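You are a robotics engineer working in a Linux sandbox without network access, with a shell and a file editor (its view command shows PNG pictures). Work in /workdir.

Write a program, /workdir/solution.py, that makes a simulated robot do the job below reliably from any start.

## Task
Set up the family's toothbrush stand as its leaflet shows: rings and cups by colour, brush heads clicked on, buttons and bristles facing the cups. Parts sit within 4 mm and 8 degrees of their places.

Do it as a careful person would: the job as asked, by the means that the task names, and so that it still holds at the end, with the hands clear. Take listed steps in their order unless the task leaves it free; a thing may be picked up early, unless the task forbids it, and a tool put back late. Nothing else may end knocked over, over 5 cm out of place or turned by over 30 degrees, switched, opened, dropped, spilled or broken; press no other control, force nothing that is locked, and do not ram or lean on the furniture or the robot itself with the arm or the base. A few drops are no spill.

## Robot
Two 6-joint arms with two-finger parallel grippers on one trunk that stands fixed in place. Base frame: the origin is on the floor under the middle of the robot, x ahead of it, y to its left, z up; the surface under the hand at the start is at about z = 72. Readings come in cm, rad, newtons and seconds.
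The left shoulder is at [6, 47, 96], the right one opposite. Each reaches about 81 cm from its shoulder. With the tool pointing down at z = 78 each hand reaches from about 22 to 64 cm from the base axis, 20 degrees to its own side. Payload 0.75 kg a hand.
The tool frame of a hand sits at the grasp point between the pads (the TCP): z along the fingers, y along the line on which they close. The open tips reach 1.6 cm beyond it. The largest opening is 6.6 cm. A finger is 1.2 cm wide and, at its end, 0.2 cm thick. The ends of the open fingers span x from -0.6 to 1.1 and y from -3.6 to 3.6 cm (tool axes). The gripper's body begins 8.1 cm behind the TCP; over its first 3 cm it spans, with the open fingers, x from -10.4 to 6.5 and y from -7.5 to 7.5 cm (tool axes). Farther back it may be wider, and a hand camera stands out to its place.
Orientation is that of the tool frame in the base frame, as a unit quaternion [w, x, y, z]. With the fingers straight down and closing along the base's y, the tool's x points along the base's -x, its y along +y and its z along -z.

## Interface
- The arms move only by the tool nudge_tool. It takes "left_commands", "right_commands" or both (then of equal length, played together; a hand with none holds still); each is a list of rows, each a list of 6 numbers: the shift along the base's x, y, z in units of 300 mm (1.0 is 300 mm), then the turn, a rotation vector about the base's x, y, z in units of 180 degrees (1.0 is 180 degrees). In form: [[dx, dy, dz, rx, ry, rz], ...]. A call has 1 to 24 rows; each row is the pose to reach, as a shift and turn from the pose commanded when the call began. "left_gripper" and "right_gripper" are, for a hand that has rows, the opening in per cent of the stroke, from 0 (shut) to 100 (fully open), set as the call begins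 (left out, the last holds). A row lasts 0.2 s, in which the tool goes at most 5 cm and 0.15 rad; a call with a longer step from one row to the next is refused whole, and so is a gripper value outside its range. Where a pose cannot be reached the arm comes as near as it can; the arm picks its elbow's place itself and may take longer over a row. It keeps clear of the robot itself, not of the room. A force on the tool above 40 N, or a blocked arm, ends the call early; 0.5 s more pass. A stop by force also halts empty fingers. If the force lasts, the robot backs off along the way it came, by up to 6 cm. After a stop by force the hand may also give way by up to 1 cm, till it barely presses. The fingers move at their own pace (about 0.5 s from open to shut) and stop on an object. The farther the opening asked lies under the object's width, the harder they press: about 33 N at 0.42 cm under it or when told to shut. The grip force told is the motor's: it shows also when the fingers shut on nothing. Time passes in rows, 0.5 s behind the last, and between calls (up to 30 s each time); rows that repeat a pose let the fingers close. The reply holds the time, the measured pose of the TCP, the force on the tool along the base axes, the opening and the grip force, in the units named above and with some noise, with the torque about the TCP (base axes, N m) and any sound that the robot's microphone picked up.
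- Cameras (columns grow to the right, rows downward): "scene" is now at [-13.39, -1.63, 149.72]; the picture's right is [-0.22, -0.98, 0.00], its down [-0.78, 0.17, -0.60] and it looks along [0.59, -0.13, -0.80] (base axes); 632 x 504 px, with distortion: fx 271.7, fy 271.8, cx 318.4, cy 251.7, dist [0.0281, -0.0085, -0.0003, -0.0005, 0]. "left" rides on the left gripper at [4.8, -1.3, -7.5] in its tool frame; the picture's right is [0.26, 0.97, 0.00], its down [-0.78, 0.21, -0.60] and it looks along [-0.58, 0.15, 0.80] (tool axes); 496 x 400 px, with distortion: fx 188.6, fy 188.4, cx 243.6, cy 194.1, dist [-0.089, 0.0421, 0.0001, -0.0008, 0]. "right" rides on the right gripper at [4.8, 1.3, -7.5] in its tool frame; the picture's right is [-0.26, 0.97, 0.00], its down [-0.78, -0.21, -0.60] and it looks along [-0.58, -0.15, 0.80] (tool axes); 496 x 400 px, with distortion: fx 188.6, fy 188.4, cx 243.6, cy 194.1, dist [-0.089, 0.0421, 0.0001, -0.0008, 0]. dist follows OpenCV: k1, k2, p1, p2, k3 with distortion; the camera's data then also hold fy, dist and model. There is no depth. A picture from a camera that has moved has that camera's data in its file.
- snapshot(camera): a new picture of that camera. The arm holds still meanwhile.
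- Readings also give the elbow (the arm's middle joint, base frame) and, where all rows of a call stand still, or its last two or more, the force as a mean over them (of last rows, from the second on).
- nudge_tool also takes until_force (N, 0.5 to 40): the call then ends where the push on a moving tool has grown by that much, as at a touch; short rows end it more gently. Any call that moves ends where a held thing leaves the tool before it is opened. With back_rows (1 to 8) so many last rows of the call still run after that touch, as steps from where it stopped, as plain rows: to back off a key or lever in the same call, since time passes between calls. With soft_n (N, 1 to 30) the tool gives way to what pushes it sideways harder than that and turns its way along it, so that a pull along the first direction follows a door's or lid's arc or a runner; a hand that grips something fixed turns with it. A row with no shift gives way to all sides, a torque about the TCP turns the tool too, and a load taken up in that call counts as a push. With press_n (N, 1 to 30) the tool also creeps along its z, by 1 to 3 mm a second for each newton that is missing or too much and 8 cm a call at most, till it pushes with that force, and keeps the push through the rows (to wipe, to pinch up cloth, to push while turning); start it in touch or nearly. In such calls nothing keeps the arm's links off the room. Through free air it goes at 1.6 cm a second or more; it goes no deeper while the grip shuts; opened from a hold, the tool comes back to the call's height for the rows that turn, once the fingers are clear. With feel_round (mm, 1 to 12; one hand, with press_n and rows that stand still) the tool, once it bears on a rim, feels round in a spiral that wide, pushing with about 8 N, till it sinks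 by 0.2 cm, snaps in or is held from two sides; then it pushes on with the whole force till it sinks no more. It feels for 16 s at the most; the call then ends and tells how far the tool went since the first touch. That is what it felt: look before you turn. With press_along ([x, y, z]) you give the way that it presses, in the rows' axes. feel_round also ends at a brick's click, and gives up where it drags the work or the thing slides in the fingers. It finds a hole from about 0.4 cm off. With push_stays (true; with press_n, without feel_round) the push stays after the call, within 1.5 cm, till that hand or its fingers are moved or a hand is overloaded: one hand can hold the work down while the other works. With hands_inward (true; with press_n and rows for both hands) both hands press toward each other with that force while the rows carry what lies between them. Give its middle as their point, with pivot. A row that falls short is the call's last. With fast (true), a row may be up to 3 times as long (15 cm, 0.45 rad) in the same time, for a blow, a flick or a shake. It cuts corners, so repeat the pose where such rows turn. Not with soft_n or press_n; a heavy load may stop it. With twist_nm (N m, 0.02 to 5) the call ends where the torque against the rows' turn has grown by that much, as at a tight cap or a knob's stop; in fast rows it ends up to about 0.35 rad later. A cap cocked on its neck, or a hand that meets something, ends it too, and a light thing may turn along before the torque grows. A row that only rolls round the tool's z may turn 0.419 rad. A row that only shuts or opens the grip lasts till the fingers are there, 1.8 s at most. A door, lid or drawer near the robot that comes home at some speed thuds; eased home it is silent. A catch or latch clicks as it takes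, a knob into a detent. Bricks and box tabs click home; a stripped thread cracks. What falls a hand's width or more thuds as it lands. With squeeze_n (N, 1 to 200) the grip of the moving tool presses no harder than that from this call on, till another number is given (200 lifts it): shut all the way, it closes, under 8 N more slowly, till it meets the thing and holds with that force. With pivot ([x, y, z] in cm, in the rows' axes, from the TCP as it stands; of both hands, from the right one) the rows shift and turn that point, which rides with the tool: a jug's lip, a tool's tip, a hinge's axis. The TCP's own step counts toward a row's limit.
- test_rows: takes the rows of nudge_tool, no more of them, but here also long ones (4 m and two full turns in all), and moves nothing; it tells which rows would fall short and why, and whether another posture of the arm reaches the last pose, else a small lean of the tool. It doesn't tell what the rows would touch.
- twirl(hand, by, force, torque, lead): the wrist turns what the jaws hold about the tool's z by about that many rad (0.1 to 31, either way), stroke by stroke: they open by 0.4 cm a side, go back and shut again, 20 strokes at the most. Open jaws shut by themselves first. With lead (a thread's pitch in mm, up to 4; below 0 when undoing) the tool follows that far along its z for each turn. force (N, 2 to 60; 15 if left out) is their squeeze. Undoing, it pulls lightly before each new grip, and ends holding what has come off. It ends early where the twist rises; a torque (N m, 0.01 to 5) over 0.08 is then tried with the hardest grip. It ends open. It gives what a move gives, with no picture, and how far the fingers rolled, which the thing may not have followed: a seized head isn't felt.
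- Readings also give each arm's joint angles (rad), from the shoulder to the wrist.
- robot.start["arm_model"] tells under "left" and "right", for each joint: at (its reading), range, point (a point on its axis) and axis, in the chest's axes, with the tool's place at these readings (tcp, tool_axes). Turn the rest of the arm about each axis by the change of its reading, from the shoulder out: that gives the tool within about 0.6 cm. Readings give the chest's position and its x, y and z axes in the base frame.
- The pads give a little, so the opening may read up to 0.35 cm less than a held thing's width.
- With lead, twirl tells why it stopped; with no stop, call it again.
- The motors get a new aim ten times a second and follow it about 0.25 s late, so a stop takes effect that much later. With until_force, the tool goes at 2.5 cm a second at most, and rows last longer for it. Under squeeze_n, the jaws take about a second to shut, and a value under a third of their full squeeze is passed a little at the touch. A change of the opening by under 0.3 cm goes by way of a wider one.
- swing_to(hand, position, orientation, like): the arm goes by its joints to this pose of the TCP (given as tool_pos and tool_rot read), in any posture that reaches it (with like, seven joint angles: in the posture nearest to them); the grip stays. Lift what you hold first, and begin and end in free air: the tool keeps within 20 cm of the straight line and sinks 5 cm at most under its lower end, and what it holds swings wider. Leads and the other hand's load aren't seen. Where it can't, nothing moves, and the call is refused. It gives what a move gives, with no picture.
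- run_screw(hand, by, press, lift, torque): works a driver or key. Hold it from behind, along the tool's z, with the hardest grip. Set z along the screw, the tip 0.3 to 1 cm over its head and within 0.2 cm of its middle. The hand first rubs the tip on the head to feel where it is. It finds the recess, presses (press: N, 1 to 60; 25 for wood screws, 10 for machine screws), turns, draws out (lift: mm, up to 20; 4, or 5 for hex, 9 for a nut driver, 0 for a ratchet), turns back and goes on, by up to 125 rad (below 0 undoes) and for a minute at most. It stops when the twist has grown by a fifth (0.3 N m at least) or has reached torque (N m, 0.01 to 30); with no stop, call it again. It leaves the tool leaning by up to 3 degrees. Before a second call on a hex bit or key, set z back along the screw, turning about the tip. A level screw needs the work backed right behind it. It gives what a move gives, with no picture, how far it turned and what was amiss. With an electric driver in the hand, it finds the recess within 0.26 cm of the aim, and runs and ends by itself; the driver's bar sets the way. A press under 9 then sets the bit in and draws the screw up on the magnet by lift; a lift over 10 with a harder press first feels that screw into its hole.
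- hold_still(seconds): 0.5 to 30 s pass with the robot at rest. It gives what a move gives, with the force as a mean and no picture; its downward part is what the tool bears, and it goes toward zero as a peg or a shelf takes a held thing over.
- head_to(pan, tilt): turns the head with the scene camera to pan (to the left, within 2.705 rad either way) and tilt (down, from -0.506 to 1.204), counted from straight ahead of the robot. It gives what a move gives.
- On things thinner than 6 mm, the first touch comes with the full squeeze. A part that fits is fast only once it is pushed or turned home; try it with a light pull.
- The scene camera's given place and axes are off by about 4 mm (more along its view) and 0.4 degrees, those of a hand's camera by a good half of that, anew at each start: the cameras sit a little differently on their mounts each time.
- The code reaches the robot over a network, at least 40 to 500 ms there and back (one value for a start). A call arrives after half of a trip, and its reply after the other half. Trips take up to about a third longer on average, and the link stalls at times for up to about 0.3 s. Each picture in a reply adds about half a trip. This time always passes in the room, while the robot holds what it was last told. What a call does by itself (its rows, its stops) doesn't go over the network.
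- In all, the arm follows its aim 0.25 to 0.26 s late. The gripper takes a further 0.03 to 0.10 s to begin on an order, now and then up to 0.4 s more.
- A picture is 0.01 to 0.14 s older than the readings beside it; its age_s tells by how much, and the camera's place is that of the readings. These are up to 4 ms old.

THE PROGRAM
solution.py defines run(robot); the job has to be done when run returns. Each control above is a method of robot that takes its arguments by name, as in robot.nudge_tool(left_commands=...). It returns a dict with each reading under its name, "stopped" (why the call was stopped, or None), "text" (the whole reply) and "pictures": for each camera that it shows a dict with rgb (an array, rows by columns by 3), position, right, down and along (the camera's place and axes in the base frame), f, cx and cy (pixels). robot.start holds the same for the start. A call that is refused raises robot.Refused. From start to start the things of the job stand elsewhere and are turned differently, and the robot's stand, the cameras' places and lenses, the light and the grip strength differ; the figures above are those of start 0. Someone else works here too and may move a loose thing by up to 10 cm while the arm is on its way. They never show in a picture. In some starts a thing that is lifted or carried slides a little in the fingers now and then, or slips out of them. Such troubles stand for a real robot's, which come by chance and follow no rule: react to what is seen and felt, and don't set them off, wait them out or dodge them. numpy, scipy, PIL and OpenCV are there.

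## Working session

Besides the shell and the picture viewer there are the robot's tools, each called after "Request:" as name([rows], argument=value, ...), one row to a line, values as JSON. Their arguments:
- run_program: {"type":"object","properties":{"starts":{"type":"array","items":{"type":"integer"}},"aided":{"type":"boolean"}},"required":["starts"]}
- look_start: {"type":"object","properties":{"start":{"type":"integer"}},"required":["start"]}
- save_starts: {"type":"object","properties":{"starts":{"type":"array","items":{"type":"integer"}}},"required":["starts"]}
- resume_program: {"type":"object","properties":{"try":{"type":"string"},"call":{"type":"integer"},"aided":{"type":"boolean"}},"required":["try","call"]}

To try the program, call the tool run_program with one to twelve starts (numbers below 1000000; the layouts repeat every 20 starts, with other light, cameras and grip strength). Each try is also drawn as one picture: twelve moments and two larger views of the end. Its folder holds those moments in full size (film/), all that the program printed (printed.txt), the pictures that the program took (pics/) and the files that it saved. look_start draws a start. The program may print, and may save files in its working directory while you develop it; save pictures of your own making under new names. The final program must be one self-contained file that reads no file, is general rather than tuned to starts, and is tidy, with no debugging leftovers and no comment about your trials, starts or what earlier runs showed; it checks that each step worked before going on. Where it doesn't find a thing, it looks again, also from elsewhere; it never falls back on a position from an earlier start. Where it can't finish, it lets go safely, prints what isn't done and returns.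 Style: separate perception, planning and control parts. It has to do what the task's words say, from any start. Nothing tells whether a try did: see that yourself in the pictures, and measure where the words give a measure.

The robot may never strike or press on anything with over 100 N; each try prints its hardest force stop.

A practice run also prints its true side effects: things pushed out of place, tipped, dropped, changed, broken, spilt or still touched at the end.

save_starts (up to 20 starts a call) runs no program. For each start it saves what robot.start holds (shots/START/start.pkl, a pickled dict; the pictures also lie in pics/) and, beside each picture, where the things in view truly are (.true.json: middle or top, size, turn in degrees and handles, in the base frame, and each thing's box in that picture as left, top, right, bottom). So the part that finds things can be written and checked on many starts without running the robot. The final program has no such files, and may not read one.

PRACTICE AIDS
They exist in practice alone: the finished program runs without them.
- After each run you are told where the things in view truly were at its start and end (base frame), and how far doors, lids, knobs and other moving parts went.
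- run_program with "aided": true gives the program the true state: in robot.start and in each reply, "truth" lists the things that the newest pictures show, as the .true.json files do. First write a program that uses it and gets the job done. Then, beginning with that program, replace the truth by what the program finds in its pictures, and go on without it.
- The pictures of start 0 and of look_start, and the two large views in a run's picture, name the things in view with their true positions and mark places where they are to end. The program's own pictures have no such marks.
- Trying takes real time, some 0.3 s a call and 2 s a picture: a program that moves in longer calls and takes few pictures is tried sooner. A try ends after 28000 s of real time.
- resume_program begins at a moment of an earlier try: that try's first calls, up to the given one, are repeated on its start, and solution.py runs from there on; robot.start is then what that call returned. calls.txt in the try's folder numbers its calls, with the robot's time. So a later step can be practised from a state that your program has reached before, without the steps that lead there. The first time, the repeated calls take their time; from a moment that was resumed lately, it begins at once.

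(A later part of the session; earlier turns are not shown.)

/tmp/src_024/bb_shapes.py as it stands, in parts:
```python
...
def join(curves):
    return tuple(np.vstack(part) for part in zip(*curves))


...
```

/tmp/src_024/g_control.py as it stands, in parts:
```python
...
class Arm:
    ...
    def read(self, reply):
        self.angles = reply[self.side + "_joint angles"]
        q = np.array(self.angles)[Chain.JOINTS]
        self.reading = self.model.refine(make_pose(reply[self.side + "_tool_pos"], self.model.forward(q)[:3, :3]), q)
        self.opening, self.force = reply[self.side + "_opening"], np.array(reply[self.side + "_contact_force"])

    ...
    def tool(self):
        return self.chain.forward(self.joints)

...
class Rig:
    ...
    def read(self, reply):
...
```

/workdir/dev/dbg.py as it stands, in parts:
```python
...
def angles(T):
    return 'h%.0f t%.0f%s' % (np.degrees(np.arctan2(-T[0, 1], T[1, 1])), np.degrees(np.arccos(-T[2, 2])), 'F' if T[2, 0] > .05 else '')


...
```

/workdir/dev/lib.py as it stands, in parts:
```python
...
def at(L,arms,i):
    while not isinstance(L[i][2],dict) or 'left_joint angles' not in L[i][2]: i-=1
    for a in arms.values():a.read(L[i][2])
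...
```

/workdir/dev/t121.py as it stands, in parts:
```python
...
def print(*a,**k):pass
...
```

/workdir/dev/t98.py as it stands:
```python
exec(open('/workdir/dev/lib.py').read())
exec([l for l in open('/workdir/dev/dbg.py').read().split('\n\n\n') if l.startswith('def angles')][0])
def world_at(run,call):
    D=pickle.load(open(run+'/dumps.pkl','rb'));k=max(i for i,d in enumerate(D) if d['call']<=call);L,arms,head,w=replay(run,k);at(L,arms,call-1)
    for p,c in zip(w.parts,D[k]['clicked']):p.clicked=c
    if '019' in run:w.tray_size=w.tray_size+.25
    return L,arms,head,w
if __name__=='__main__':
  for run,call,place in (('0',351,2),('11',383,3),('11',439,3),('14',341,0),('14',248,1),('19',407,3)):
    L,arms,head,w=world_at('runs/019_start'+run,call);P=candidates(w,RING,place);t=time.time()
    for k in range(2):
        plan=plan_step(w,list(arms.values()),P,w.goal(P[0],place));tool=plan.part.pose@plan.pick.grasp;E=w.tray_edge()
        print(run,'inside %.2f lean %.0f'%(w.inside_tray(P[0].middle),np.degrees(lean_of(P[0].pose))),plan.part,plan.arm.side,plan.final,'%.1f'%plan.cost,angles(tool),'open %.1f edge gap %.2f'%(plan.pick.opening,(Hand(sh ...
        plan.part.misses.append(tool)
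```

Request:
run_program(starts=[137,138,146,147,150,140,143,144,151,155], aided=true)

```text
start 137: the program ran to its end; ended at 1792 s after 1031 calls; force stops 0; side effects: none; picture: runs/024_start137/film.png
truly, at the start (base frame, cm): toothbrush handle middle [57.5, 17.0, 80.1], turned -65.0 degrees; blue name ring middle [33.6, -8.0, 73.3], turned 132.0 degrees; blue rinsing cup middle [43.3, -31.7, 76.8], turned -115.0 degrees; toothbrush handle middle [57.5, -25.5, 80.1], turned -130.0 degrees; pink name ring middle [26.1, 16.4, 72.4], turned -91.0 degrees; pink rinsing cup middle [32.5, 13.5, 76.8], turned -90.0 degrees; toothbrush handle middle [52.0, 22.2, 80.1], turned -105.0 degrees; green name ring middle [33.1, -14.1, 73.3], turned -59.0 degrees; green rinsing cup middle [45.9, 24.4, 76.8], turned -85.0 degrees; toothbrush handle middle [52.0, -30.2, 80.1], turned -35.0 degrees; yellow name ring middle [29.5, -2.3, 73.3], turned -61.0 degrees; yellow rinsing cup middle [34.5, -21.5, 76.8], turned 165.0 degrees; orange toothpaste tube middle [31.1, -38.5, 78.3], turned 174.0 degrees; brush head middle [38.3, 6.6, 76.7], turned -120.0 degrees; brush head middle [38.3, -0.6, 76.7], turned -70.0 degrees; brush head middle [38.4, -7.7, 76.7], turned -40.0 degrees
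truly, at the end (base frame, cm): toothbrush handle middle [57.0, 8.3, 80.7], turned -90.0 degrees; blue name ring middle [57.0, 8.3, 85.7], turned 132.0 degrees; blue rinsing cup middle [50.9, 8.3, 77.4], turned 98.0 degrees; toothbrush handle middle [57.0, -16.3, 80.7], turned -91.0 degrees; pink name ring middle [56.9, 1.2, 85.7], turned -77.0 degrees; pink rinsing cup middle [50.8, 1.0, 77.4], turned 40.0 degrees; toothbrush handle middle [57.0, 1.2, 80.7], turned -88.0 degrees; green name ring middle [57.1, -9.2, 85.7], turned -1.0 degrees; green rinsing cup middle [50.9, -9.3, 77.4], turned -25.0 degrees; toothbrush handle middle [57.1, -9.2, 80.7], turned -92.0 degrees; yellow name ring middle [57.0, -16.3, 85.7], turned -147.0 degrees; yellow rinsing cup middle [50.8, -16.4, 77.4], turned -56.0 degrees; orange toothpaste tube middle [57.0, -4.1, 79.8], turned -90.0 degrees; brush head middle [56.8, 1.2, 90.0], turned -93.0 degrees; brush head middle [56.8, 8.3, 90.0], turned -91.0 degrees; brush head middle [56.8, -16.3, 90.0], turned -89.0 degrees

start 138: the program ran to its end; ended at 1866 s after 935 calls; force stops 0; side effects: none; picture: runs/024_start138/film.png
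truly, at the start (base frame, cm): toothbrush handle middle [57.5, 22.0, 80.1], turned -65.0 degrees; blue name ring middle [33.1, -3.6, 73.3], turned -76.0 degrees; blue rinsing cup middle [45.0, -26.4, 76.8], turned 157.0 degrees; toothbrush handle middle [57.5, -20.5, 80.1], turned -130.0 degrees; pink name ring middle [25.9, 7.8, 72.4], turned 163.0 degrees; pink rinsing cup middle [34.3, 20.8, 76.8], turned 87.0 degrees; toothbrush handle middle [52.0, 27.2, 80.1], turned -105.0 degrees; green name ring middle [27.5, -10.1, 73.1], turned -24.0 degrees; green rinsing cup middle [44.1, 29.4, 76.8], turned 41.0 degrees; toothbrush handle middle [52.0, -25.2, 80.1], turned -35.0 degrees; yellow name ring middle [26.5, 3.1, 72.4], turned 123.0 degrees; yellow rinsing cup middle [33.0, -16.5, 76.8], turned -90.0 degrees; orange toothpaste tube middle [30.4, -33.9, 78.3], turned -9.0 degrees; brush head middle [38.3, 11.6, 76.7], turned -120.0 degrees; brush head middle [38.3, 4.4, 76.7], turned -70.0 degrees; brush head middle [38.4, -2.7, 76.7], turned -40.0 degrees
truly, at the end (base frame, cm): toothbrush handle middle [57.1, 13.3, 80.7], turned -90.0 degrees; blue name ring middle [57.1, 13.2, 85.7], turned -75.0 degrees; blue rinsing cup middle [50.9, 13.4, 77.4], turned -22.0 degrees; toothbrush handle middle [57.0, -11.3, 80.7], turned -91.0 degrees; pink name ring middle [57.2, 6.2, 85.7], turned -109.0 degrees; pink rinsing cup middle [50.8, 6.2, 77.4], turned 7.0 degrees; toothbrush handle middle [57.2, 6.2, 80.7], turned -90.0 degrees; green name ring middle [57.1, -4.1, 85.7], turned 157.0 degrees; green rinsing cup middle [51.0, -4.3, 77.4], turned 110.0 degrees; toothbrush handle middle [57.1, -4.1, 80.7], turned -89.0 degrees; yellow name ring middle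 [57.1, -11.2, 85.7], turned -6.0 degrees; yellow rinsing cup middle [50.8, -11.3, 77.4], turned 177.0 degrees; orange toothpaste tube middle [57.2, 1.0, 79.8], turned 89.0 degrees; brush head middle [56.8, 13.3, 90.0], turned -92.0 degrees; brush head middle [56.9, 6.2, 90.0], turned -87.0 degrees; brush head middle [56.8, -11.2, 90.0], turned -93.0 degrees

start 146: the program ran to its end; ended at 1745 s after 966 calls; force stops 0; side effects: none; picture: runs/024_start146/film.png
truly, at the start (base frame, cm): toothbrush handle middle [57.5, 32.0, 80.1], turned -65.0 degrees; blue name ring middle [26.4, 5.2, 72.4], turned 82.0 degrees; blue rinsing cup middle [47.4, -25.3, 75.9], turned 143.0 degrees; toothbrush handle middle [57.5, -10.5, 80.1], turned -130.0 degrees; pink name ring middle [26.6, 16.2, 72.4], turned -123.0 degrees; pink rinsing cup middle [32.3, 30.6, 76.8], turned 66.0 degrees; toothbrush handle middle [52.0, 37.2, 80.1], turned -105.0 degrees; green name ring middle [33.1, 1.8, 73.3], turned -134.0 degrees; green rinsing cup middle [44.7, 33.6, 76.8], turned 28.0 degrees; toothbrush handle middle [52.0, -15.2, 80.1], turned -35.0 degrees; yellow name ring middle [34.3, 14.2, 73.3], turned -3.0 degrees; yellow rinsing cup middle [30.6, -5.0, 76.8], turned 17.0 degrees; orange toothpaste tube middle [43.2, -6.0, 79.2], turned 92.0 degrees; brush head middle [38.3, 21.6, 76.7], turned -120.0 degrees; brush head middle [38.3, 14.4, 76.7], turned -70.0 degrees; brush head middle [38.4, 7.3, 76.7], turned -40.0 degrees
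truly, at the end (base frame, cm): toothbrush handle middle [57.1, 23.3, 80.7], turned -89.0 degrees; blue name ring middle [57.1, 23.3, 85.7], turned -137.0 degrees; blue rinsing cup middle [50.8, 23.2, 77.4], turned 142.0 degrees; toothbrush handle middle [57.1, -1.3, 80.7], turned -91.0 degrees; pink rinsing cup middle [50.8, 16.2, 77.4], turned 6.0 degrees; toothbrush handle middle [57.0, 16.2, 80.7], turned -92.0 degrees; green name ring middle [57.0, 5.9, 85.7], turned -144.0 degrees; green rinsing cup middle [50.8, 5.9, 77.4], turned 138.0 degrees; toothbrush handle middle [57.0, 5.9, 80.7], turned -90.0 degrees; yellow name ring middle [57.1, -1.2, 85.7], turned -79.0 degrees; yellow rinsing cup middle [50.7, -1.2, 77.4], turned 96.0 degrees; orange toothpaste tube middle [57.0, 11.0, 79.8], turned 86.0 degrees; brush head middle [56.9, 23.3, 90.0], turned -88.0 degrees; brush head middle [56.8, 5.9, 90.0], turned -87.0 degrees; brush head middle [56.8, -1.3, 90.0], turned -89.0 degrees; brush head middle [56.8, 16.2, 90.0], turned -92.0 degrees

start 147: the program ran to its end; ended at 1677 s after 997 calls; force stops 0; side effects: none; picture: runs/024_start147/film.png
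truly, at the start (base frame, cm): toothbrush handle middle [62.5, 27.0, 80.1], turned -65.0 degrees; blue name ring middle [31.4, 5.3, 72.4], turned -58.0 degrees; blue rinsing cup middle [50.5, -20.2, 76.8], turned 174.0 degrees; toothbrush handle middle [62.5, -15.5, 80.1], turned -130.0 degrees; pink name ring middle [39.1, 13.4, 73.3], turned 38.0 degrees; pink rinsing cup middle [37.5, 23.5, 76.8], turned -90.0 degrees; toothbrush handle middle [57.0, 32.2, 80.1], turned -105.0 degrees; green name ring middle [30.9, -7.6, 72.4], turned -65.0 degrees; green rinsing cup middle [45.8, 25.1, 76.8], turned -163.0 degrees; toothbrush handle middle [57.0, -20.2, 80.1], turned -35.0 degrees; yellow name ring middle [36.5, 9.0, 73.3], turned -90.0 degrees; yellow rinsing cup middle [33.4, -17.8, 76.8], turned 90.0 degrees; orange toothpaste tube middle [41.8, -20.8, 79.2], turned 135.0 degrees; brush head middle [43.3, 16.6, 76.7], turned -120.0 degrees; brush head middle [43.3, 9.4, 76.7], turned -70.0 degrees; brush head middle [43.4, 2.3, 76.7], turned -40.0 degrees
truly, at the end (base frame, cm): toothbrush handle middle [62.0, 18.3, 80.7], turned -88.0 degrees; blue name ring middle [62.0, 18.3, 85.7], turned -89.0 degrees; blue rinsing cup middle [55.9, 18.2, 77.4], turned 164.0 degrees; toothbrush handle middle [62.1, -6.3, 80.7], turned -93.0 degrees; pink name ring middle [62.0, 11.1, 85.7], turned -13.0 degrees; pink rinsing cup middle [56.0, 11.2, 77.4], turned -179.0 degrees; toothbrush handle middle [62.0, 11.2, 80.7], turned -93.0 degrees; green name ring middle [62.1, 0.7, 85.7], turned -76.0 degrees; green rinsing cup middle [55.9, 0.9, 77.4], turned -92.0 degrees; toothbrush handle middle [62.1, 0.8, 80.7], turned -91.0 degrees; yellow name ring middle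 [62.1, -6.3, 85.7], turned -78.0 degrees; yellow rinsing cup middle [56.0, -6.3, 77.4], turned 9.0 degrees; orange toothpaste tube middle [62.1, 5.9, 79.8], turned -90.0 degrees; brush head middle [61.8, 18.3, 90.0], turned -90.0 degrees; brush head middle [61.8, 11.2, 90.0], turned -91.0 degrees; brush head middle [61.9, 0.8, 90.0], turned -94.0 degrees

start 150: the program ran to its end; ended at 2052 s after 1041 calls; force stops 0; side effects: none; picture: runs/024_start150/film.png
truly, at the start (base frame, cm): toothbrush handle middle [57.5, 22.0, 80.1], turned -65.0 degrees; blue name ring middle [31.5, -2.0, 73.3], turned -90.0 degrees; blue rinsing cup middle [42.5, -23.5, 76.8], turned -90.0 degrees; toothbrush handle middle [57.5, -20.5, 80.1], turned -130.0 degrees; pink name ring middle [32.1, 6.6, 73.3], turned 71.0 degrees; pink rinsing cup middle [31.0, 17.6, 76.8], turned -43.0 degrees; toothbrush handle middle [52.0, 27.2, 80.1], turned -105.0 degrees; green name ring middle [29.1, -7.7, 73.3], turned -22.0 degrees; green rinsing cup middle [44.3, 24.8, 76.8], turned 108.0 degrees; toothbrush handle middle [52.0, -25.2, 80.1], turned -35.0 degrees; yellow name ring middle [34.5, 2.1, 73.3], turned -169.0 degrees; yellow rinsing cup middle [36.4, -15.7, 76.8], turned 172.0 degrees; orange toothpaste tube middle [32.7, -38.8, 78.3], turned -153.0 degrees; brush head middle [38.3, 11.6, 76.7], turned -120.0 degrees; brush head middle [38.3, 4.4, 76.7], turned -70.0 degrees; brush head middle [38.4, -2.7, 76.7], turned -40.0 degrees
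truly, at the end (base frame, cm): toothbrush handle middle [57.1, 13.2, 80.7], turned -91.0 degrees; blue name ring middle [57.1, 13.2, 85.7], turned -23.0 degrees; blue rinsing cup middle [50.9, 13.3, 77.4], turned 67.0 degrees; toothbrush handle middle [57.1, -11.3, 80.7], turned -90.0 degrees; pink name ring middle [57.1, 6.2, 85.7], turned 33.0 degrees; pink rinsing cup middle [50.9, 6.1, 77.4], turned -125.0 degrees; toothbrush handle middle [57.1, 6.2, 80.7], turned -90.0 degrees; green name ring middle [57.0, -4.1, 85.7], turned 114.0 degrees; green rinsing cup middle [51.0, -4.3, 77.4], turned -172.0 degrees; toothbrush handle middle [57.0, -4.2, 80.7], turned -88.0 degrees; yellow name ring middle [57.1, -11.3, 85.7], turned -129.0 degrees; yellow rinsing cup middle [50.9, -11.2, 77.4], turned -68.0 degrees; orange toothpaste tube middle [57.1, 1.1, 79.8], turned 90.0 degrees; brush head middle [56.9, 13.2, 90.0], turned -88.0 degrees; brush head middle [56.9, 6.2, 90.0], turned -89.0 degrees; brush head middle [56.8, -11.3, 90.0], turned -90.0 degrees

start 140: the program ran to its end; ended at 2591 s after 1384 calls; force stops 0; side effects: none; picture: runs/024_start140/film.png
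truly, at the start (base frame, cm): toothbrush handle middle [57.5, 22.0, 80.1], turned -65.0 degrees; blue name ring middle [27.2, -0.8, 73.0], turned -31.0 degrees; blue rinsing cup middle [42.8, -25.4, 76.8], turned -102.0 degrees; toothbrush handle middle [57.5, -20.5, 80.1], turned -130.0 degrees; pink name ring middle [25.7, 8.6, 72.4], turned 111.0 degrees; pink rinsing cup middle [29.2, 19.7, 76.8], turned -80.0 degrees; toothbrush handle middle [52.0, 27.2, 80.1], turned -105.0 degrees; green name ring middle [26.7, -6.8, 72.4], turned 157.0 degrees; green rinsing cup middle [38.7, 24.5, 76.8], turned 154.0 degrees; toothbrush handle middle [52.0, -25.2, 80.1], turned -35.0 degrees; yellow name ring middle [33.9, 3.0, 73.3], turned 28.0 degrees; yellow rinsing cup middle [32.3, -13.6, 76.8], turned 99.0 degrees; orange toothpaste tube middle [39.5, -17.1, 79.2], turned -4.0 degrees; brush head middle [38.3, 11.6, 76.7], turned -120.0 degrees; brush head middle [38.3, 4.4, 76.7], turned -70.0 degrees; brush head middle [38.4, -2.7, 76.7], turned -40.0 degrees
truly, at the end (base frame, cm): toothbrush handle middle [57.1, 13.3, 80.7], turned -90.0 degrees; blue name ring middle [57.0, 13.3, 85.7], turned 75.0 degrees; blue rinsing cup middle [50.9, 13.4, 77.4], turned 120.0 degrees; toothbrush handle middle [57.2, -11.2, 80.7], turned -91.0 degrees; pink rinsing cup middle [51.0, 6.3, 77.4], turned -138.0 degrees; toothbrush handle middle [57.1, 6.1, 80.7], turned -91.0 degrees; green name ring middle [57.1, -4.2, 85.7], turned -179.0 degrees; green rinsing cup middle [50.9, -4.2, 77.4], turned -105.0 degrees; toothbrush handle middle [57.1, -4.2, 80.7], turned -90.0 degrees; yellow name ring middle [57.2, -11.2, 85.7], turned 69.0 degrees; yellow rinsing cup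 middle [50.8, -11.3, 77.4], turned -145.0 degrees; orange toothpaste tube middle [57.2, 1.0, 79.8], turned -92.0 degrees; brush head middle [56.9, 13.3, 90.0], turned -88.0 degrees; brush head middle [56.8, -4.2, 90.0], turned -85.0 degrees; brush head middle [56.9, -11.3, 90.0], turned -90.0 degrees; brush head middle [56.9, 6.1, 90.0], turned -90.0 degrees

start 143: the program ran to its end; ended at 1734 s after 950 calls; force stops 0; side effects: none; picture: runs/024_start143/film.png
truly, at the start (base frame, cm): toothbrush handle middle [57.5, 27.0, 80.1], turned -65.0 degrees; blue name ring middle [28.3, 3.9, 73.3], turned 24.0 degrees; blue rinsing cup middle [44.0, -18.7, 76.8], turned -84.0 degrees; toothbrush handle middle [57.5, -15.5, 80.1], turned -130.0 degrees; pink name ring middle [26.6, 18.8, 72.4], turned -128.0 degrees; pink rinsing cup middle [30.5, 27.0, 76.8], turned -46.0 degrees; toothbrush handle middle [52.0, 32.2, 80.1], turned -105.0 degrees; green name ring middle [27.0, -1.1, 72.9], turned 71.0 degrees; green rinsing cup middle [41.5, 30.5, 76.8], turned -90.0 degrees; toothbrush handle middle [52.0, -20.2, 80.1], turned -35.0 degrees; yellow name ring middle [28.6, 9.7, 73.3], turned 147.0 degrees; yellow rinsing cup middle [29.4, -11.3, 76.8], turned 122.0 degrees; orange toothpaste tube middle [45.8, -33.8, 78.3], turned -151.0 degrees; brush head middle [38.3, 16.6, 76.7], turned -120.0 degrees; brush head middle [38.3, 9.4, 76.7], turned -70.0 degrees; brush head middle [38.4, 2.3, 76.7], turned -40.0 degrees
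truly, at the end (base frame, cm): toothbrush handle middle [57.1, 18.3, 80.7], turned -91.0 degrees; blue name ring middle [57.2, 18.3, 85.7], turned 112.0 degrees; blue rinsing cup middle [50.8, 18.2, 77.4], turned 56.0 degrees; toothbrush handle middle [57.1, -6.3, 80.7], turned -92.0 degrees; pink name ring middle [57.0, 11.1, 85.7], turned 18.0 degrees; pink rinsing cup middle [50.9, 11.3, 77.4], turned 74.0 degrees; toothbrush handle middle [57.1, 11.1, 80.7], turned -93.0 degrees; green name ring middle [57.1, 0.9, 85.7], turned -150.0 degrees; green rinsing cup middle [50.8, 0.8, 77.4], turned 40.0 degrees; toothbrush handle middle [57.1, 0.8, 80.7], turned -86.0 degrees; yellow name ring middle [57.1, -6.3, 85.7], turned 84.0 degrees; yellow rinsing cup middle [50.8, -6.3, 77.4], turned 42.0 degrees; orange toothpaste tube middle [57.2, 6.0, 79.8], turned -90.0 degrees; brush head middle [56.9, 18.3, 90.1], turned -88.0 degrees; brush head middle [56.8, 11.1, 90.0], turned -90.0 degrees; brush head middle [56.8, 0.8, 90.0], turned -87.0 degrees

start 144: the program ran to its end; ended at 1808 s after 982 calls; force stops 0; side effects: none; picture: runs/024_start144/film.png
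truly, at the start (base frame, cm): toothbrush handle middle [57.5, 22.0, 80.1], turned -65.0 degrees; blue name ring middle [28.9, -3.1, 73.3], turned -145.0 degrees; blue rinsing cup middle [41.5, -27.4, 76.8], turned 15.0 degrees; toothbrush handle middle [57.5, -20.5, 80.1], turned -130.0 degrees; pink name ring middle [27.0, 14.8, 72.9], turned 61.0 degrees; pink rinsing cup middle [31.3, 26.1, 76.8], turned -42.0 degrees; toothbrush handle middle [52.0, 27.2, 80.1], turned -105.0 degrees; green name ring middle [27.5, -10.6, 73.1], turned 26.0 degrees; green rinsing cup middle [42.8, 29.3, 76.8], turned 13.0 degrees; toothbrush handle middle [52.0, -25.2, 80.1], turned -35.0 degrees; yellow name ring middle [28.6, 5.8, 73.3], turned -89.0 degrees; yellow rinsing cup middle [33.0, -16.5, 76.8], turned -90.0 degrees; orange toothpaste tube middle [40.6, -17.4, 79.2], turned -149.0 degrees; brush head middle [38.3, 11.6, 76.7], turned -120.0 degrees; brush head middle [38.3, 4.4, 76.7], turned -70.0 degrees; brush head middle [38.4, -2.7, 76.7], turned -40.0 degrees
truly, at the end (base frame, cm): toothbrush handle middle [57.1, 13.3, 80.7], turned -88.0 degrees; blue name ring middle [57.1, 13.3, 85.7], turned -73.0 degrees; blue rinsing cup middle [51.0, 13.3, 77.4], turned -165.0 degrees; toothbrush handle middle [57.1, -11.3, 80.7], turned -91.0 degrees; pink name ring middle [57.2, 6.2, 85.7], turned -145.0 degrees; pink rinsing cup middle [51.0, 6.2, 77.4], turned -111.0 degrees; toothbrush handle middle [57.2, 6.2, 80.7], turned -90.0 degrees; green name ring middle [57.1, -4.1, 85.7], turned -142.0 degrees; green rinsing cup middle [51.0, -4.2, 77.4], turned 103.0 degrees; toothbrush handle middle [57.0, -4.2, 80.7], turned -90.0 degrees; yellow name ring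 middle [57.1, -11.3, 85.7], turned -151.0 degrees; yellow rinsing cup middle [50.8, -11.2, 77.4], turned 180.0 degrees; orange toothpaste tube middle [57.1, 0.9, 79.8], turned 91.0 degrees; brush head middle [56.9, 13.3, 90.0], turned -91.0 degrees; brush head middle [56.9, 6.2, 90.0], turned -90.0 degrees; brush head middle [56.9, -11.3, 90.1], turned -92.0 degrees

start 151: the program ran to its end; ended at 1735 s after 1016 calls; force stops 0; side effects: none; picture: runs/024_start151/film.png
truly, at the start (base frame, cm): toothbrush handle middle [57.5, 32.0, 80.1], turned -65.0 degrees; blue name ring middle [34.1, 6.7, 73.3], turned -26.0 degrees; blue rinsing cup middle [45.3, -24.9, 74.6], turned 158.0 degrees; toothbrush handle middle [57.5, -10.5, 80.1], turned -130.0 degrees; pink name ring middle [28.1, 20.7, 73.3], turned 52.0 degrees; pink rinsing cup middle [28.7, 28.9, 76.8], turned 143.0 degrees; toothbrush handle middle [52.0, 37.2, 80.1], turned -105.0 degrees; green name ring middle [34.0, 1.3, 73.3], turned 163.0 degrees; green rinsing cup middle [39.9, 34.1, 76.8], turned 5.0 degrees; toothbrush handle middle [52.0, -15.2, 80.1], turned -35.0 degrees; yellow name ring middle [26.8, 9.0, 72.4], turned 128.0 degrees; yellow rinsing cup middle [31.7, -9.3, 76.8], turned 1.0 degrees; orange toothpaste tube middle [37.5, -28.8, 78.3], turned 159.0 degrees; brush head middle [38.3, 21.6, 76.7], turned -120.0 degrees; brush head middle [38.3, 14.4, 76.7], turned -70.0 degrees; brush head middle [38.4, 7.3, 76.7], turned -40.0 degrees
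truly, at the end (base frame, cm): toothbrush handle middle [57.0, 23.3, 80.7], turned -89.0 degrees; blue name ring middle [57.0, 23.3, 85.7], turned -47.0 degrees; blue rinsing cup middle [50.9, 23.3, 77.4], turned 8.0 degrees; toothbrush handle middle [57.0, -1.3, 80.7], turned -93.0 degrees; pink name ring middle [57.0, 16.1, 85.7], turned -63.0 degrees; pink rinsing cup middle [50.7, 16.3, 77.4], turned -96.0 degrees; toothbrush handle middle [57.0, 16.1, 80.7], turned -90.0 degrees; green name ring middle [57.0, 5.9, 85.7], turned 144.0 degrees; green rinsing cup middle [50.8, 5.9, 77.4], turned 125.0 degrees; toothbrush handle middle [57.0, 5.9, 80.7], turned -90.0 degrees; yellow name ring middle [57.0, -1.3, 85.7], turned -12.0 degrees; yellow rinsing cup middle [50.7, -1.3, 77.4], turned -68.0 degrees; orange toothpaste tube middle [57.1, 10.9, 79.8], turned -91.0 degrees; brush head middle [56.8, 23.3, 90.0], turned -86.0 degrees; brush head middle [56.8, 16.1, 90.0], turned -87.0 degrees; brush head middle [56.7, -1.3, 90.0], turned -93.0 degrees

start 155: the program ran to its end; ended at 1761 s after 937 calls; force stops 0; side effects: none; picture: runs/024_start155/film.png
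truly, at the start (base frame, cm): toothbrush handle middle [62.5, 27.0, 80.1], turned -65.0 degrees; blue name ring middle [33.3, 1.0, 73.3], turned 180.0 degrees; blue rinsing cup middle [46.1, -21.2, 76.8], turned 97.0 degrees; toothbrush handle middle [62.5, -15.5, 80.1], turned -130.0 degrees; pink name ring middle [31.6, 11.5, 72.4], turned 65.0 degrees; pink rinsing cup middle [38.9, 27.1, 76.8], turned 176.0 degrees; toothbrush handle middle [57.0, 32.2, 80.1], turned -105.0 degrees; green name ring middle [36.5, -3.0, 73.3], turned -90.0 degrees; green rinsing cup middle [46.5, 30.5, 76.8], turned -90.0 degrees; toothbrush handle middle [57.0, -20.2, 80.1], turned -35.0 degrees; yellow name ring middle [32.2, 6.1, 73.0], turned 76.0 degrees; yellow rinsing cup middle [35.3, -9.2, 76.8], turned 103.0 degrees; orange toothpaste tube middle [47.2, -33.2, 78.3], turned 162.0 degrees; brush head middle [43.3, 16.6, 76.7], turned -120.0 degrees; brush head middle [43.3, 9.4, 76.7], turned -70.0 degrees; brush head middle [43.4, 2.3, 76.7], turned -40.0 degrees
truly, at the end (base frame, cm): toothbrush handle middle [62.1, 18.3, 80.7], turned -89.0 degrees; blue name ring middle [62.1, 18.3, 85.7], turned -84.0 degrees; blue rinsing cup middle [55.8, 18.3, 77.4], turned -91.0 degrees; toothbrush handle middle [62.1, 0.9, 80.7], turned -89.0 degrees; pink name ring middle [62.2, 11.1, 85.7], turned 35.0 degrees; pink rinsing cup middle [55.8, 11.2, 77.4], turned 96.0 degrees; toothbrush handle middle [62.2, 11.2, 80.7], turned -90.0 degrees; green name ring middle [62.0, 0.9, 85.7], turned -111.0 degrees; green rinsing cup middle [55.9, 0.7, 77.4], turned -20.0 degrees; toothbrush handle middle [62.2, -6.3, 80.7], turned -89.0 degrees; yellow name ring middle [62.2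, -6.3, 85.7], turned -39.0 degrees; yellow rinsing cup middle [56.0, -6.3, 77.4], turned -168.0 degrees; orange toothpaste tube middle [62.1, 5.9, 79.8], turned 89.0 degrees; brush head middle [61.9, 18.3, 90.0], turned -92.0 degrees; brush head middle [61.9, 0.9, 90.0], turned -90.0 degrees; brush head middle [61.9, -6.3, 90.0], turned -94.0 degrees
```

```bash
cd /workdir; for r in runs/024_*; do echo "== $r  staged: $(grep -E '^[a-z].* staged ' $r/log.txt | awk '{printf "%s %s; ",$1,$2}') adjust: $(grep -c ^adjust $r/log.txt) snaps: $(grep -c 'SOUND.*snap' $r/log.txt)"; grep -E -A1 "Setback|Not done|set up|Traceback|STOP|thud" $r/log.txt | grep -v "^--" | cut -c1-160; done; ls runs/024_start140 runs/024_start140/film
```

```text
== runs/024_start137  staged: pink ring; blue cup;  adjust: 4 snaps: 4
The stand is set up.
MEMORY ['319340', '234760']
== runs/024_start138  staged: orange tube; blue cup;  adjust: 2 snaps: 4
The stand is set up.
MEMORY ['319168', '233676']
== runs/024_start140  staged: green ring; green ring; handle 2; orange tube; blue cup;  adjust: 0 snaps: 4
Setback: the green ring wasn't gripped.
   at 521.5 280
Setback: the handle for the head isn't seen in its place.
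   at 1084.6 590
Setback: the head isn't seen where it was put.
   at 1120.1 608
Setback: the green ring isn't seen where it was.
   at 1286.6 690
Setback: the pink cup isn't seen where it was.
   at 2208.1 1180
The stand is set up.
MEMORY ['333248', '213044']
== runs/024_start143  staged: orange tube; blue cup;  adjust: 1 snaps: 4
The stand is set up.
MEMORY ['319300', '185848']
== runs/024_start144  staged: orange tube; blue cup;  adjust: 3 snaps: 4
The stand is set up.
MEMORY ['318616', '185148']
== runs/024_start146  staged: orange tube; blue cup;  adjust: 2 snaps: 4
Setback: the blue ring isn't seen where it was.
   at 573.4 322
The stand is set up.
MEMORY ['333880', '249232']
== runs/024_start147  staged: green ring; orange tube; blue cup;  adjust: 0 snaps: 4
Setback: the head doesn't go into its place.
   at 1133.7 680
The stand is set up.
MEMORY ['319896', '190948']
== runs/024_start150  staged: blue cup;  adjust: 0 snaps: 4
Setback: the pink cup isn't seen where it was.
   at 1053.1 534
Setback: the blue cup isn't seen where it was put.
   at 1690.0 852
The stand is set up.
MEMORY ['319264', '204252']
== runs/024_start151  staged: yellow ring; orange tube; blue cup;  adjust: 0 snaps: 4
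The stand is set up.
MEMORY ['316152', '187124']
== runs/024_start155  staged: orange tube; blue cup;  adjust: 2 snaps: 4
The stand is set up.
MEMORY ['317808', '266796']
runs/024_start140:
calls.txt
dumps.pkl
film
film.png
log.txt
pics
printed.txt
solution.py
tape.00
tape.01
tape.02
tape.03
tape.04

runs/024_start140/film:
00_0s.png
01_246s.png
02_643s.png
03_1012s.png
04_1287s.png
05_1618s.png
06_1979s.png
07_2057s.png
08_2270s.png
09_2351s.png
10_2462s.png
11_2591s.png
```

View /workdir/runs/024_start140/film.png

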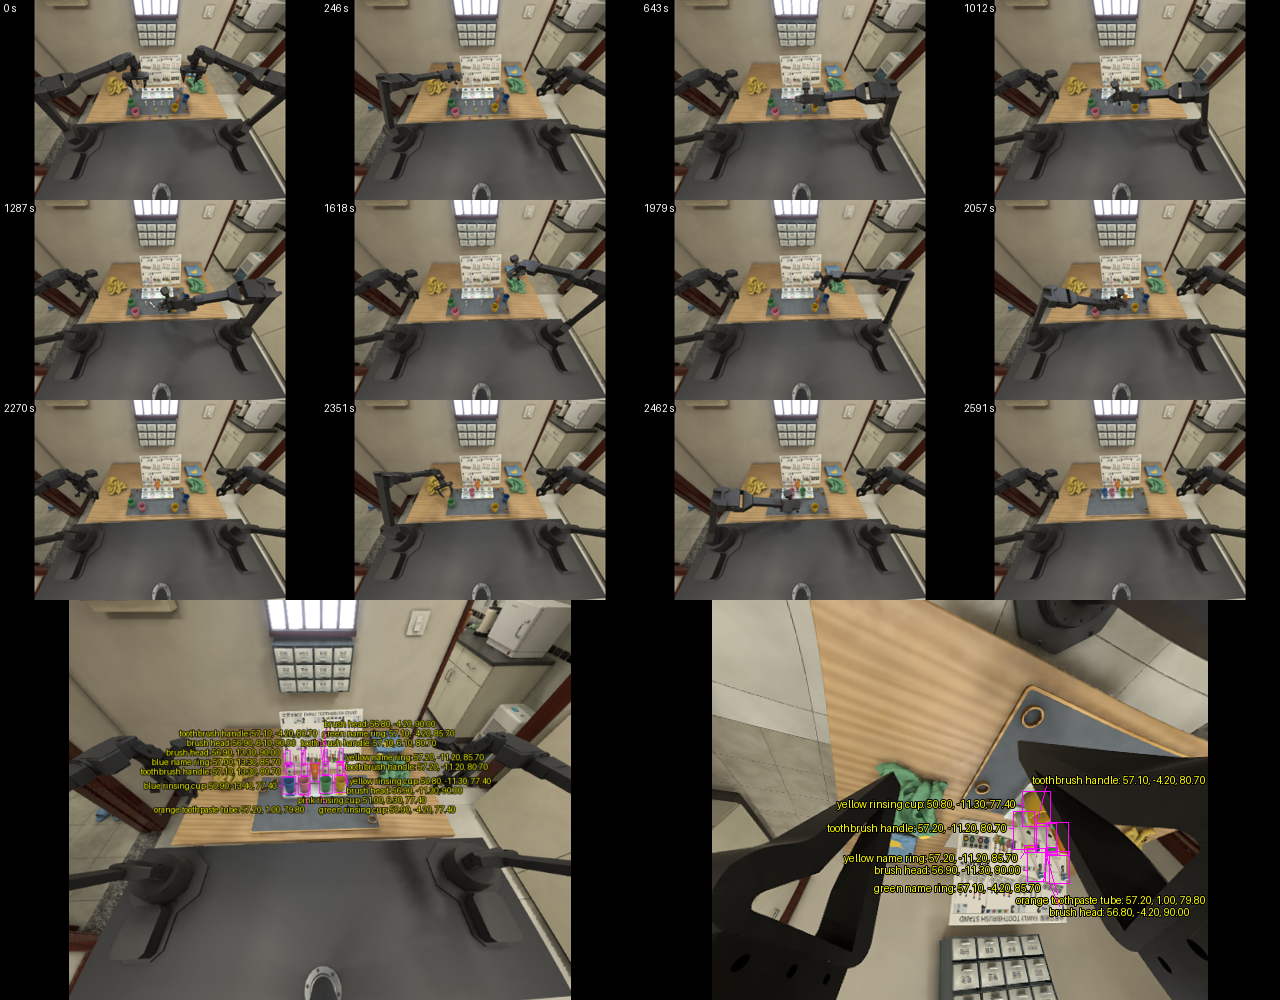

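```bash
cd /workdir; export OMP_NUM_THREADS=1 OPENBLAS_NUM_THREADS=1; grep -n "Setback" runs/024_start140/log.txt; awk '/^head 1/{f=1} f{print NR": "$0} /isn.t seen where it was put/{exit}' runs/024_start140/log.txt | grep -v "glide\|press" | cut -c1-190 | tail -50; cat dev/t126.py
```

```text
119:Setback: the green ring wasn't gripped.
272:Setback: the handle for the head isn't seen in its place.
278:Setback: the head isn't seen where it was put.
359:Setback: the green ring isn't seen where it was.
656:Setback: the pink cup isn't seen where it was.
215:    down [-0.9  0.7  0.6] [-3.8  4.3  0.9] 961.6 510
219:    SOUND snap
221:    goal fit 0.47 n 363 spread 0.10 [0.03 0.05 0.03] [array([ 0.  , -0.01,  0.06]), array([ 0.04,  0.08, -0.04]), array([-0.04, -0.  ,  0.04]), array([ 0.03, -0.03, -0.04])] None
222:    socket [-0.09  0.04  0.  ]
223:    seat handle 0.49 mark 0.96 n 376 fronts 2 aside 0.12 above -0.17 lean 0.6 turn 0.9 988.3 528
224:    goal fit 0.47 n 398 spread 0.12 [-0.04  0.03 -0.02] [array([-0.03,  0.04, -0.02]), array([ 0.02,  0.03, -0.06]), array([-0.08,  0.02, -0.  ]), array([ 0.04, -0.06,  0.06])] False
225:    seat pink ring 0.53 mark 0.00 n 219 fronts 2 aside 0.11 above -0.05 lean 4.4 turn 0.0 988.3 528
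226:    goal fit 0.47 n 398 spread 0.12 [-0.04  0.02 -0.02] [array([-0.03,  0.04, -0.02]), array([ 0.02,  0.03, -0.06]), array([-0.08,  0.02, -0.  ]), array([ 0.04, -0.06,  0.06])] False
227:    seat head 0.68 mark 0.91 n 192 fronts 2 aside 0.02 above -0.24 lean 0.4 turn 2.7 988.3 528
228:    study 0.67 mark 0.78 views 2 [-0.11  0.03 -0.07] yaw -154.8 -> -162.0 996.0 532
229: head 2 right final 2.4 h28 t42 h10 t42 996.0 532
230:    seen 0.47 n 65 [0.21 0.09 0.03] lean 0.1 1020.2 545
231:    at grasp [-1.8 -0.7 -1.9]
232:    gripped 1.21 1.38 [-1.8 -0.4 -2.1] 549
233:    held 0.63 n 39 spread 0.08 [-0.09  0.05  0.15] [-0.7 -4.5  0.5] 1.18  0.63 0.63
234:    roll -2.2
235:    held 0.85 n 39 spread 0.08 [ 0.04  0.01 -0.07] [-0.1  1.1  0.1] 1.17  0.85 0.83
236:    roll -3.7
237:    goal fit 0.56 n 171 spread 0.03 [ 0.09  0.02 -0.09] [array([-0.01,  0.  , -0.02]), array([ 0.01, -0.  ,  0.01])] True
238:    held 0.57 n 74 spread 0.04 [ 0.06  0.01 -0.2 ] [ 0.1  0.3 -0.1] 1.17  0.57 0.58
239:    roll -1.8
240:    hover aside 0.21 above -0.20 lean 0.5 turn -0.8 1048.5 560
245:    goal fit 0.57 n 164 spread 0.07 [ 0.1   0.03 -0.18] [array([ 0.,  0., -0.]), array([ 0.  , -0.04,  0.15])] False
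246:    held 0.57 n 73 spread 0.04 [-0.    0.02 -0.06] [-0.  -0.5  0. ] 1.17  0.57 0.57
247:    roll 0.1
248:    hover aside 0.14 above -0.05 lean 0.7 turn -0.0 1058.2 568
253:    down [0.1 0.4 2.6] [0.1 1.4 0.2] 1065.6 573
256:    goal fit 0.25 n 152 spread 0.12 [-0.05 -0.51 -0.14] [array([-0.  , -0.01, -0.  ]), array([-0.03,  0.05, -0.08])] False
257:    held 0.56 n 73 spread 0.04 [-0.01  0.01  0.12] [-0.2  0.6  0.2] 1.17  0.56 0.56
258:    roll -1.0
259:    hover aside 0.65 above 0.03 lean 0.7 turn -0.5 1074.2 580
260:    goal fit 0.14 n 191 spread 0.15 [-0.05  0.39  0.01] [array([-0.  ,  0.01,  0.  ]), array([ 0.09, -0.01, -0.05])] False
261:    held 0.55 n 75 spread 0.10 [-0.   -0.02  0.09] [-0.2  1.9  0.2] 1.17  0.55 0.56
262:    roll -0.7
263:    hover aside 0.35 above -0.37 lean 2.1 turn -0.2 1076.9 583
264:    goal fit 0.14 n 187 spread 0.13 [-0.01  0.33  0.04] [array([-0.  ,  0.01,  0.  ]), array([ 0.11, -0.04,  0.02])] False
265:    held 0.55 n 76 spread 0.10 [-0.   -0.    0.01] [ 0.1  0.1 -0. ] 1.17  0.55 0.54
266:    roll -0.4
267:    hover aside 0.34 above -0.32 lean 0.8 turn -0.3 1079.6 586
268:    goal fit 0.19 n 175 spread 0.11 [ 0.06 -0.57  0.  ] [array([ 0.  , -0.01, -0.  ]), array([-0.04,  0.09,  0.01])] False
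269:    held 0.52 n 76 spread 0.10 [ 0.02  0.   -0.05] [ 0.   1.1 -0. ] 1.17  0.52 0.52
270:    roll 1.6
271:    hover aside 0.14 above 0.14 lean 0.9 turn 0.4 1082.0 589
272: Setback: the handle for the head isn't seen in its place.
273:    at 1084.6 590
274:    held 0.72 n 39 spread 0.08 [-0.05 -0.02  0.11] [ 0.3 -3.1 -0.3] 1.17  0.72 0.70
275:    roll 0.7
276:    held 0.40 n 79 spread 0.12 [-0.01 -0.02 -0.13] [ 0.1 -0.9 -0.1] 1.11  0.40 0.39
277:    staged 0.16 [ 0.35 -0.14  0.01] 1120.1 608
278: Setback: the head isn't seen where it was put.
exec(open('/workdir/dev/t98.py').read().split("if __name__")[0])
run,a,b,name=sys.argv[1],int(sys.argv[2]),int(sys.argv[3]),sys.argv[4]
L,arms,head,w=world_at('runs/'+run,a)
for i in range(a,b):
    n,args,r=L[i]
    if isinstance(r,str):print(i,n,'REFUSED');continue
    if n=='snapshot':
        side=args['camera'];T=[t for t in r.get('truth',[]) if name in t['name']]
        print(i,'snap',side,' | '.join('%s y%.0f t%s'%(t['centre'],t['yaw'],t.get('tilt')) for t in T))
    else:
        s='left' if 'left_commands' in args else 'right';at(L,arms,i);A=arms[s]
        print(i,n,s,len(args.get(s+'_commands',[])),A.tool[:3,3].round(2),angles(A.tool),'open',r[s+'_opening'],r[s+'_contact_force'],r.get('heard') or '')
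```

```bash
cd /workdir; export OMP_NUM_THREADS=1 OPENBLAS_NUM_THREADS=1; sed -n 237,258p runs/024_start140/log.txt | cut -c1-170; cat > dev/t130.py <<'E'
exec(open('/workdir/dev/t98.py').read().split("if __name__")[0])
run,a,b,x,y=sys.argv[1],int(sys.argv[2]),int(sys.argv[3]),float(sys.argv[4]),float(sys.argv[5])
L,arms,head,w=world_at('runs/'+run,a);last=None
for i in range(a,b):
    n,args,r=L[i]
    if isinstance(r,str):print(i,n,'REFUSED');continue
    if n=='snapshot':
        side=args['camera'];T=[t for t in r.get('truth',[]) if np.hypot(t['centre'][0]-x,t['centre'][1]-y)<3 and 'stand' not in t['name']]
        s=' | '.join('%s %s y%.0f t%s'%(t['name'].split()[-1],t['centre'],t['yaw'],t.get('tilt')) for t in T)
        if s!=last:print(i,'snap',side,s)
        last=s
    else:
        s='left' if 'left_commands' in args else 'right';at(L,arms,i);A=arms[s]
        print(i,s,len(args.get(s+'_commands',[])),A.tool[:3,3].round(2),angles(A.tool),'open',r[s+'_opening'],r[s+'_contact_force'],r.get('heard') or '')
E
python3 dev/t130.py 024_start140 556 594 57.1 -4.2
```

```text
   goal fit 0.56 n 171 spread 0.03 [ 0.09  0.02 -0.09] [array([-0.01,  0.  , -0.02]), array([ 0.01, -0.  ,  0.01])] True
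   held 0.57 n 74 spread 0.04 [ 0.06  0.01 -0.2 ] [ 0.1  0.3 -0.1] 1.17  0.57 0.58
   roll -1.8
   hover aside 0.21 above -0.20 lean 0.5 turn -0.8 1048.5 560
   glide 0.75 [-0.8 -0.6  7.8] [-7.5 -7.3 -1.8]
   glide 0.5 [-0.2 -0.7  1.9] [-6.6 -7.1  0.4]
   glide 0.25 [ 0.6 -1.3  0.3] [-5.3 -7.4  0.6]
   glide 0 [4.3 0.6 0.2] [-7.  -7.6  3.4]
   goal fit 0.57 n 164 spread 0.07 [ 0.1   0.03 -0.18] [array([ 0.,  0., -0.]), array([ 0.  , -0.04,  0.15])] False
   held 0.57 n 73 spread 0.04 [-0.    0.02 -0.06] [-0.  -0.5  0. ] 1.17  0.57 0.57
   roll 0.1
   hover aside 0.14 above -0.05 lean 0.7 turn -0.0 1058.2 568
   glide 0.75 [ 1.6 -1.9  3.4] [ 2.2  1.2 -0.5]
   glide 0.5 [ 1.7 -0.9  7.4] [-2.6 -2.9  0.6]
   glide 0.25 [0.5 1.7 5.8] [0.6 1.3 1.7]
   glide 0 [-0.4  0.9 -5.1] [2.4 1.8 3.1]
   down [0.1 0.4 2.6] [0.1 1.4 0.2] 1065.6 573
   press 4 [-0.9 -0.7 -1.6] [1.1 2.9 4. ] [-1.  2. -2.  8.  6. -6.] False
   press 8 [-1.8 -1.2 -3.5] [ 0.  -0.6  8.2] [-1.  1.  5. 10.  3. -9.] False
   goal fit 0.25 n 152 spread 0.12 [-0.05 -0.51 -0.14] [array([-0.  , -0.01, -0.  ]), array([-0.03,  0.05, -0.08])] False
   held 0.56 n 73 spread 0.04 [-0.01  0.01  0.12] [-0.2  0.6  0.2] 1.17  0.56 0.56
   roll -1.0
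556 left 9 [ 44.41  27.28 100.55] h-64 t34 open 6.57 [-5.5, 1.5, -1.5] 
557 left 12 [56.77 11.77 94.67] h-83 t61 open 6.57 [-5.1, 0.6, -0.8] 
558 snap right ring [57.1, -4.2, 85.7] y-174 t0 | handle [57.1, -4.2, 80.7] y-90 t0 | head [56.4, -4.8, 92.6] y-90 t4
560 right 2 [57.55 -4.52 91.93] h12 t39 open 1.17 [-7.5, -7.3, -1.8] 
561 right 2 [57.64 -4.4  91.09] h13 t39 open 1.17 [-6.6, -7.1, 0.4] 
562 right 2 [57.74 -4.34 90.68] h13 t39 open 1.17 [-5.3, -7.4, 0.6] 
563 right 4 [58.11 -4.05 90.42] h12 t40 open 1.17 [-7.0, -7.6, 3.4] 
564 right 7 [58.24 -3.94 91.63] h12 t40 open 1.17 [6.3, 7.6, 0.8] 
565 right 8 [57.72 -4.69 91.36] h13 t39 open 1.17 [1.0, -0.1, -0.7] 
566 snap right ring [57.1, -4.2, 85.7] y-174 t0 | handle [57.1, -4.2, 80.7] y-90 t0 | head [56.7, -4.9, 92.7] y-90 t5
567 snap left ring [57.1, -4.2, 85.7] y-174 t0 | handle [57.1, -4.2, 80.7] y-90 t0 | head [56.7, -4.8, 92.6] y-90 t4
568 right 2 [57.68 -4.63 91.36] h13 t39 open 1.17 [2.2, 1.2, -0.5] 
569 right 2 [57.69 -4.44 91.52] h13 t40 open 1.17 [-2.6, -2.9, 0.6] 
570 right 2 [57.59 -4.08 91.1 ] h13 t40 open 1.17 [0.6, 1.3, 1.7] 
571 right 4 [57.51 -4.04 89.76] h13 t41 open 1.17 [2.4, 1.8, 3.1] 
572 right 7 [57.62 -4.04 89.69] h13 t41 open 1.17 [0.1, 1.4, 0.2] 
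573 right 3 [57.55 -4.1  89.53] h13 t41 open 1.17 [1.1, 2.9, 4.0] 
574 right 3 [57.47 -4.15 89.34] h13 t41 open 1.17 [0.0, -0.6, 8.2] 
575 right 5 [57.42 -4.19 89.35] h13 t40 open 1.17 [-6.2, -5.9, -2.1] 
576 right 9 [57.27 -4.28 90.87] h13 t39 open 1.17 [-4.0, -3.8, -2.8] 
577 right 6 [57.7  -4.7  91.57] h13 t39 open 1.17 [1.8, 2.1, -1.3] 
578 snap right ring [57.3, -4.7, 88.0] y-173 t2 | handle [57.5, -4.6, 83.0] y-89 t2 | head [56.7, -4.8, 92.8] y-90 t4
579 snap left ring [57.3, -4.7, 88.0] y-173 t3 | handle [57.5, -4.6, 82.9] y-89 t3 | head [56.7, -4.7, 92.8] y-90 t4
580 right 7 [57.46 -5.03 91.38] h14 t39 open 1.17 [3.0, 3.4, -0.7] 
581 snap right ring [57.0, -5.2, 87.8] y-172 t3 | handle [57.3, -5.1, 82.8] y-89 t3 | head [56.4, -5.2, 92.6] y-90 t4
583 right 7 [57.32 -4.97 91.41] h14 t41 open 1.17 [-3.0, -4.5, -3.7] 
584 snap right ring [57.0, -5.2, 87.8] y-172 t4 | handle [57.3, -5.1, 82.8] y-89 t4 | head [56.3, -5.1, 92.7] y-90 t6
585 snap left ring [57.0, -5.1, 87.8] y-172 t4 | handle [57.3, -5.1, 82.8] y-89 t4 | head [56.3, -5.1, 92.7] y-90 t6
586 right 5 [57.52 -4.66 91.89] h14 t42 open 1.17 [-0.2, 0.4, -2.0] 
587 snap right ring [57.2, -4.8, 88.3] y-173 t5 | handle [57.6, -4.7, 83.3] y-89 t5 | head [56.4, -4.8, 93.1] y-90 t7
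589 right 6 [57.43 -4.49 91.66] h14 t43 open 1.17 [6.0, 7.0, -0.7] 
590 right 7 [57.42 -4.5  91.65] h14 t43 open 1.17 [6.7, 6.3, -0.7] 
591 left 9 [ 44.21  26.9  100.59] h-65 t34 open 6.57 [5.9, -2.3, 1.5] 
592 left 12 [ 30.11  42.   100.26] h-35 t10 open 6.57 [-1.0, 0.4, 0.8] 
593 snap right ring [57.2, -4.7, 88.1] y-173 t6 | handle [57.7, -4.6, 83.0] y-89 t6 | head [56.3, -4.7, 92.9] y-90 t8
```

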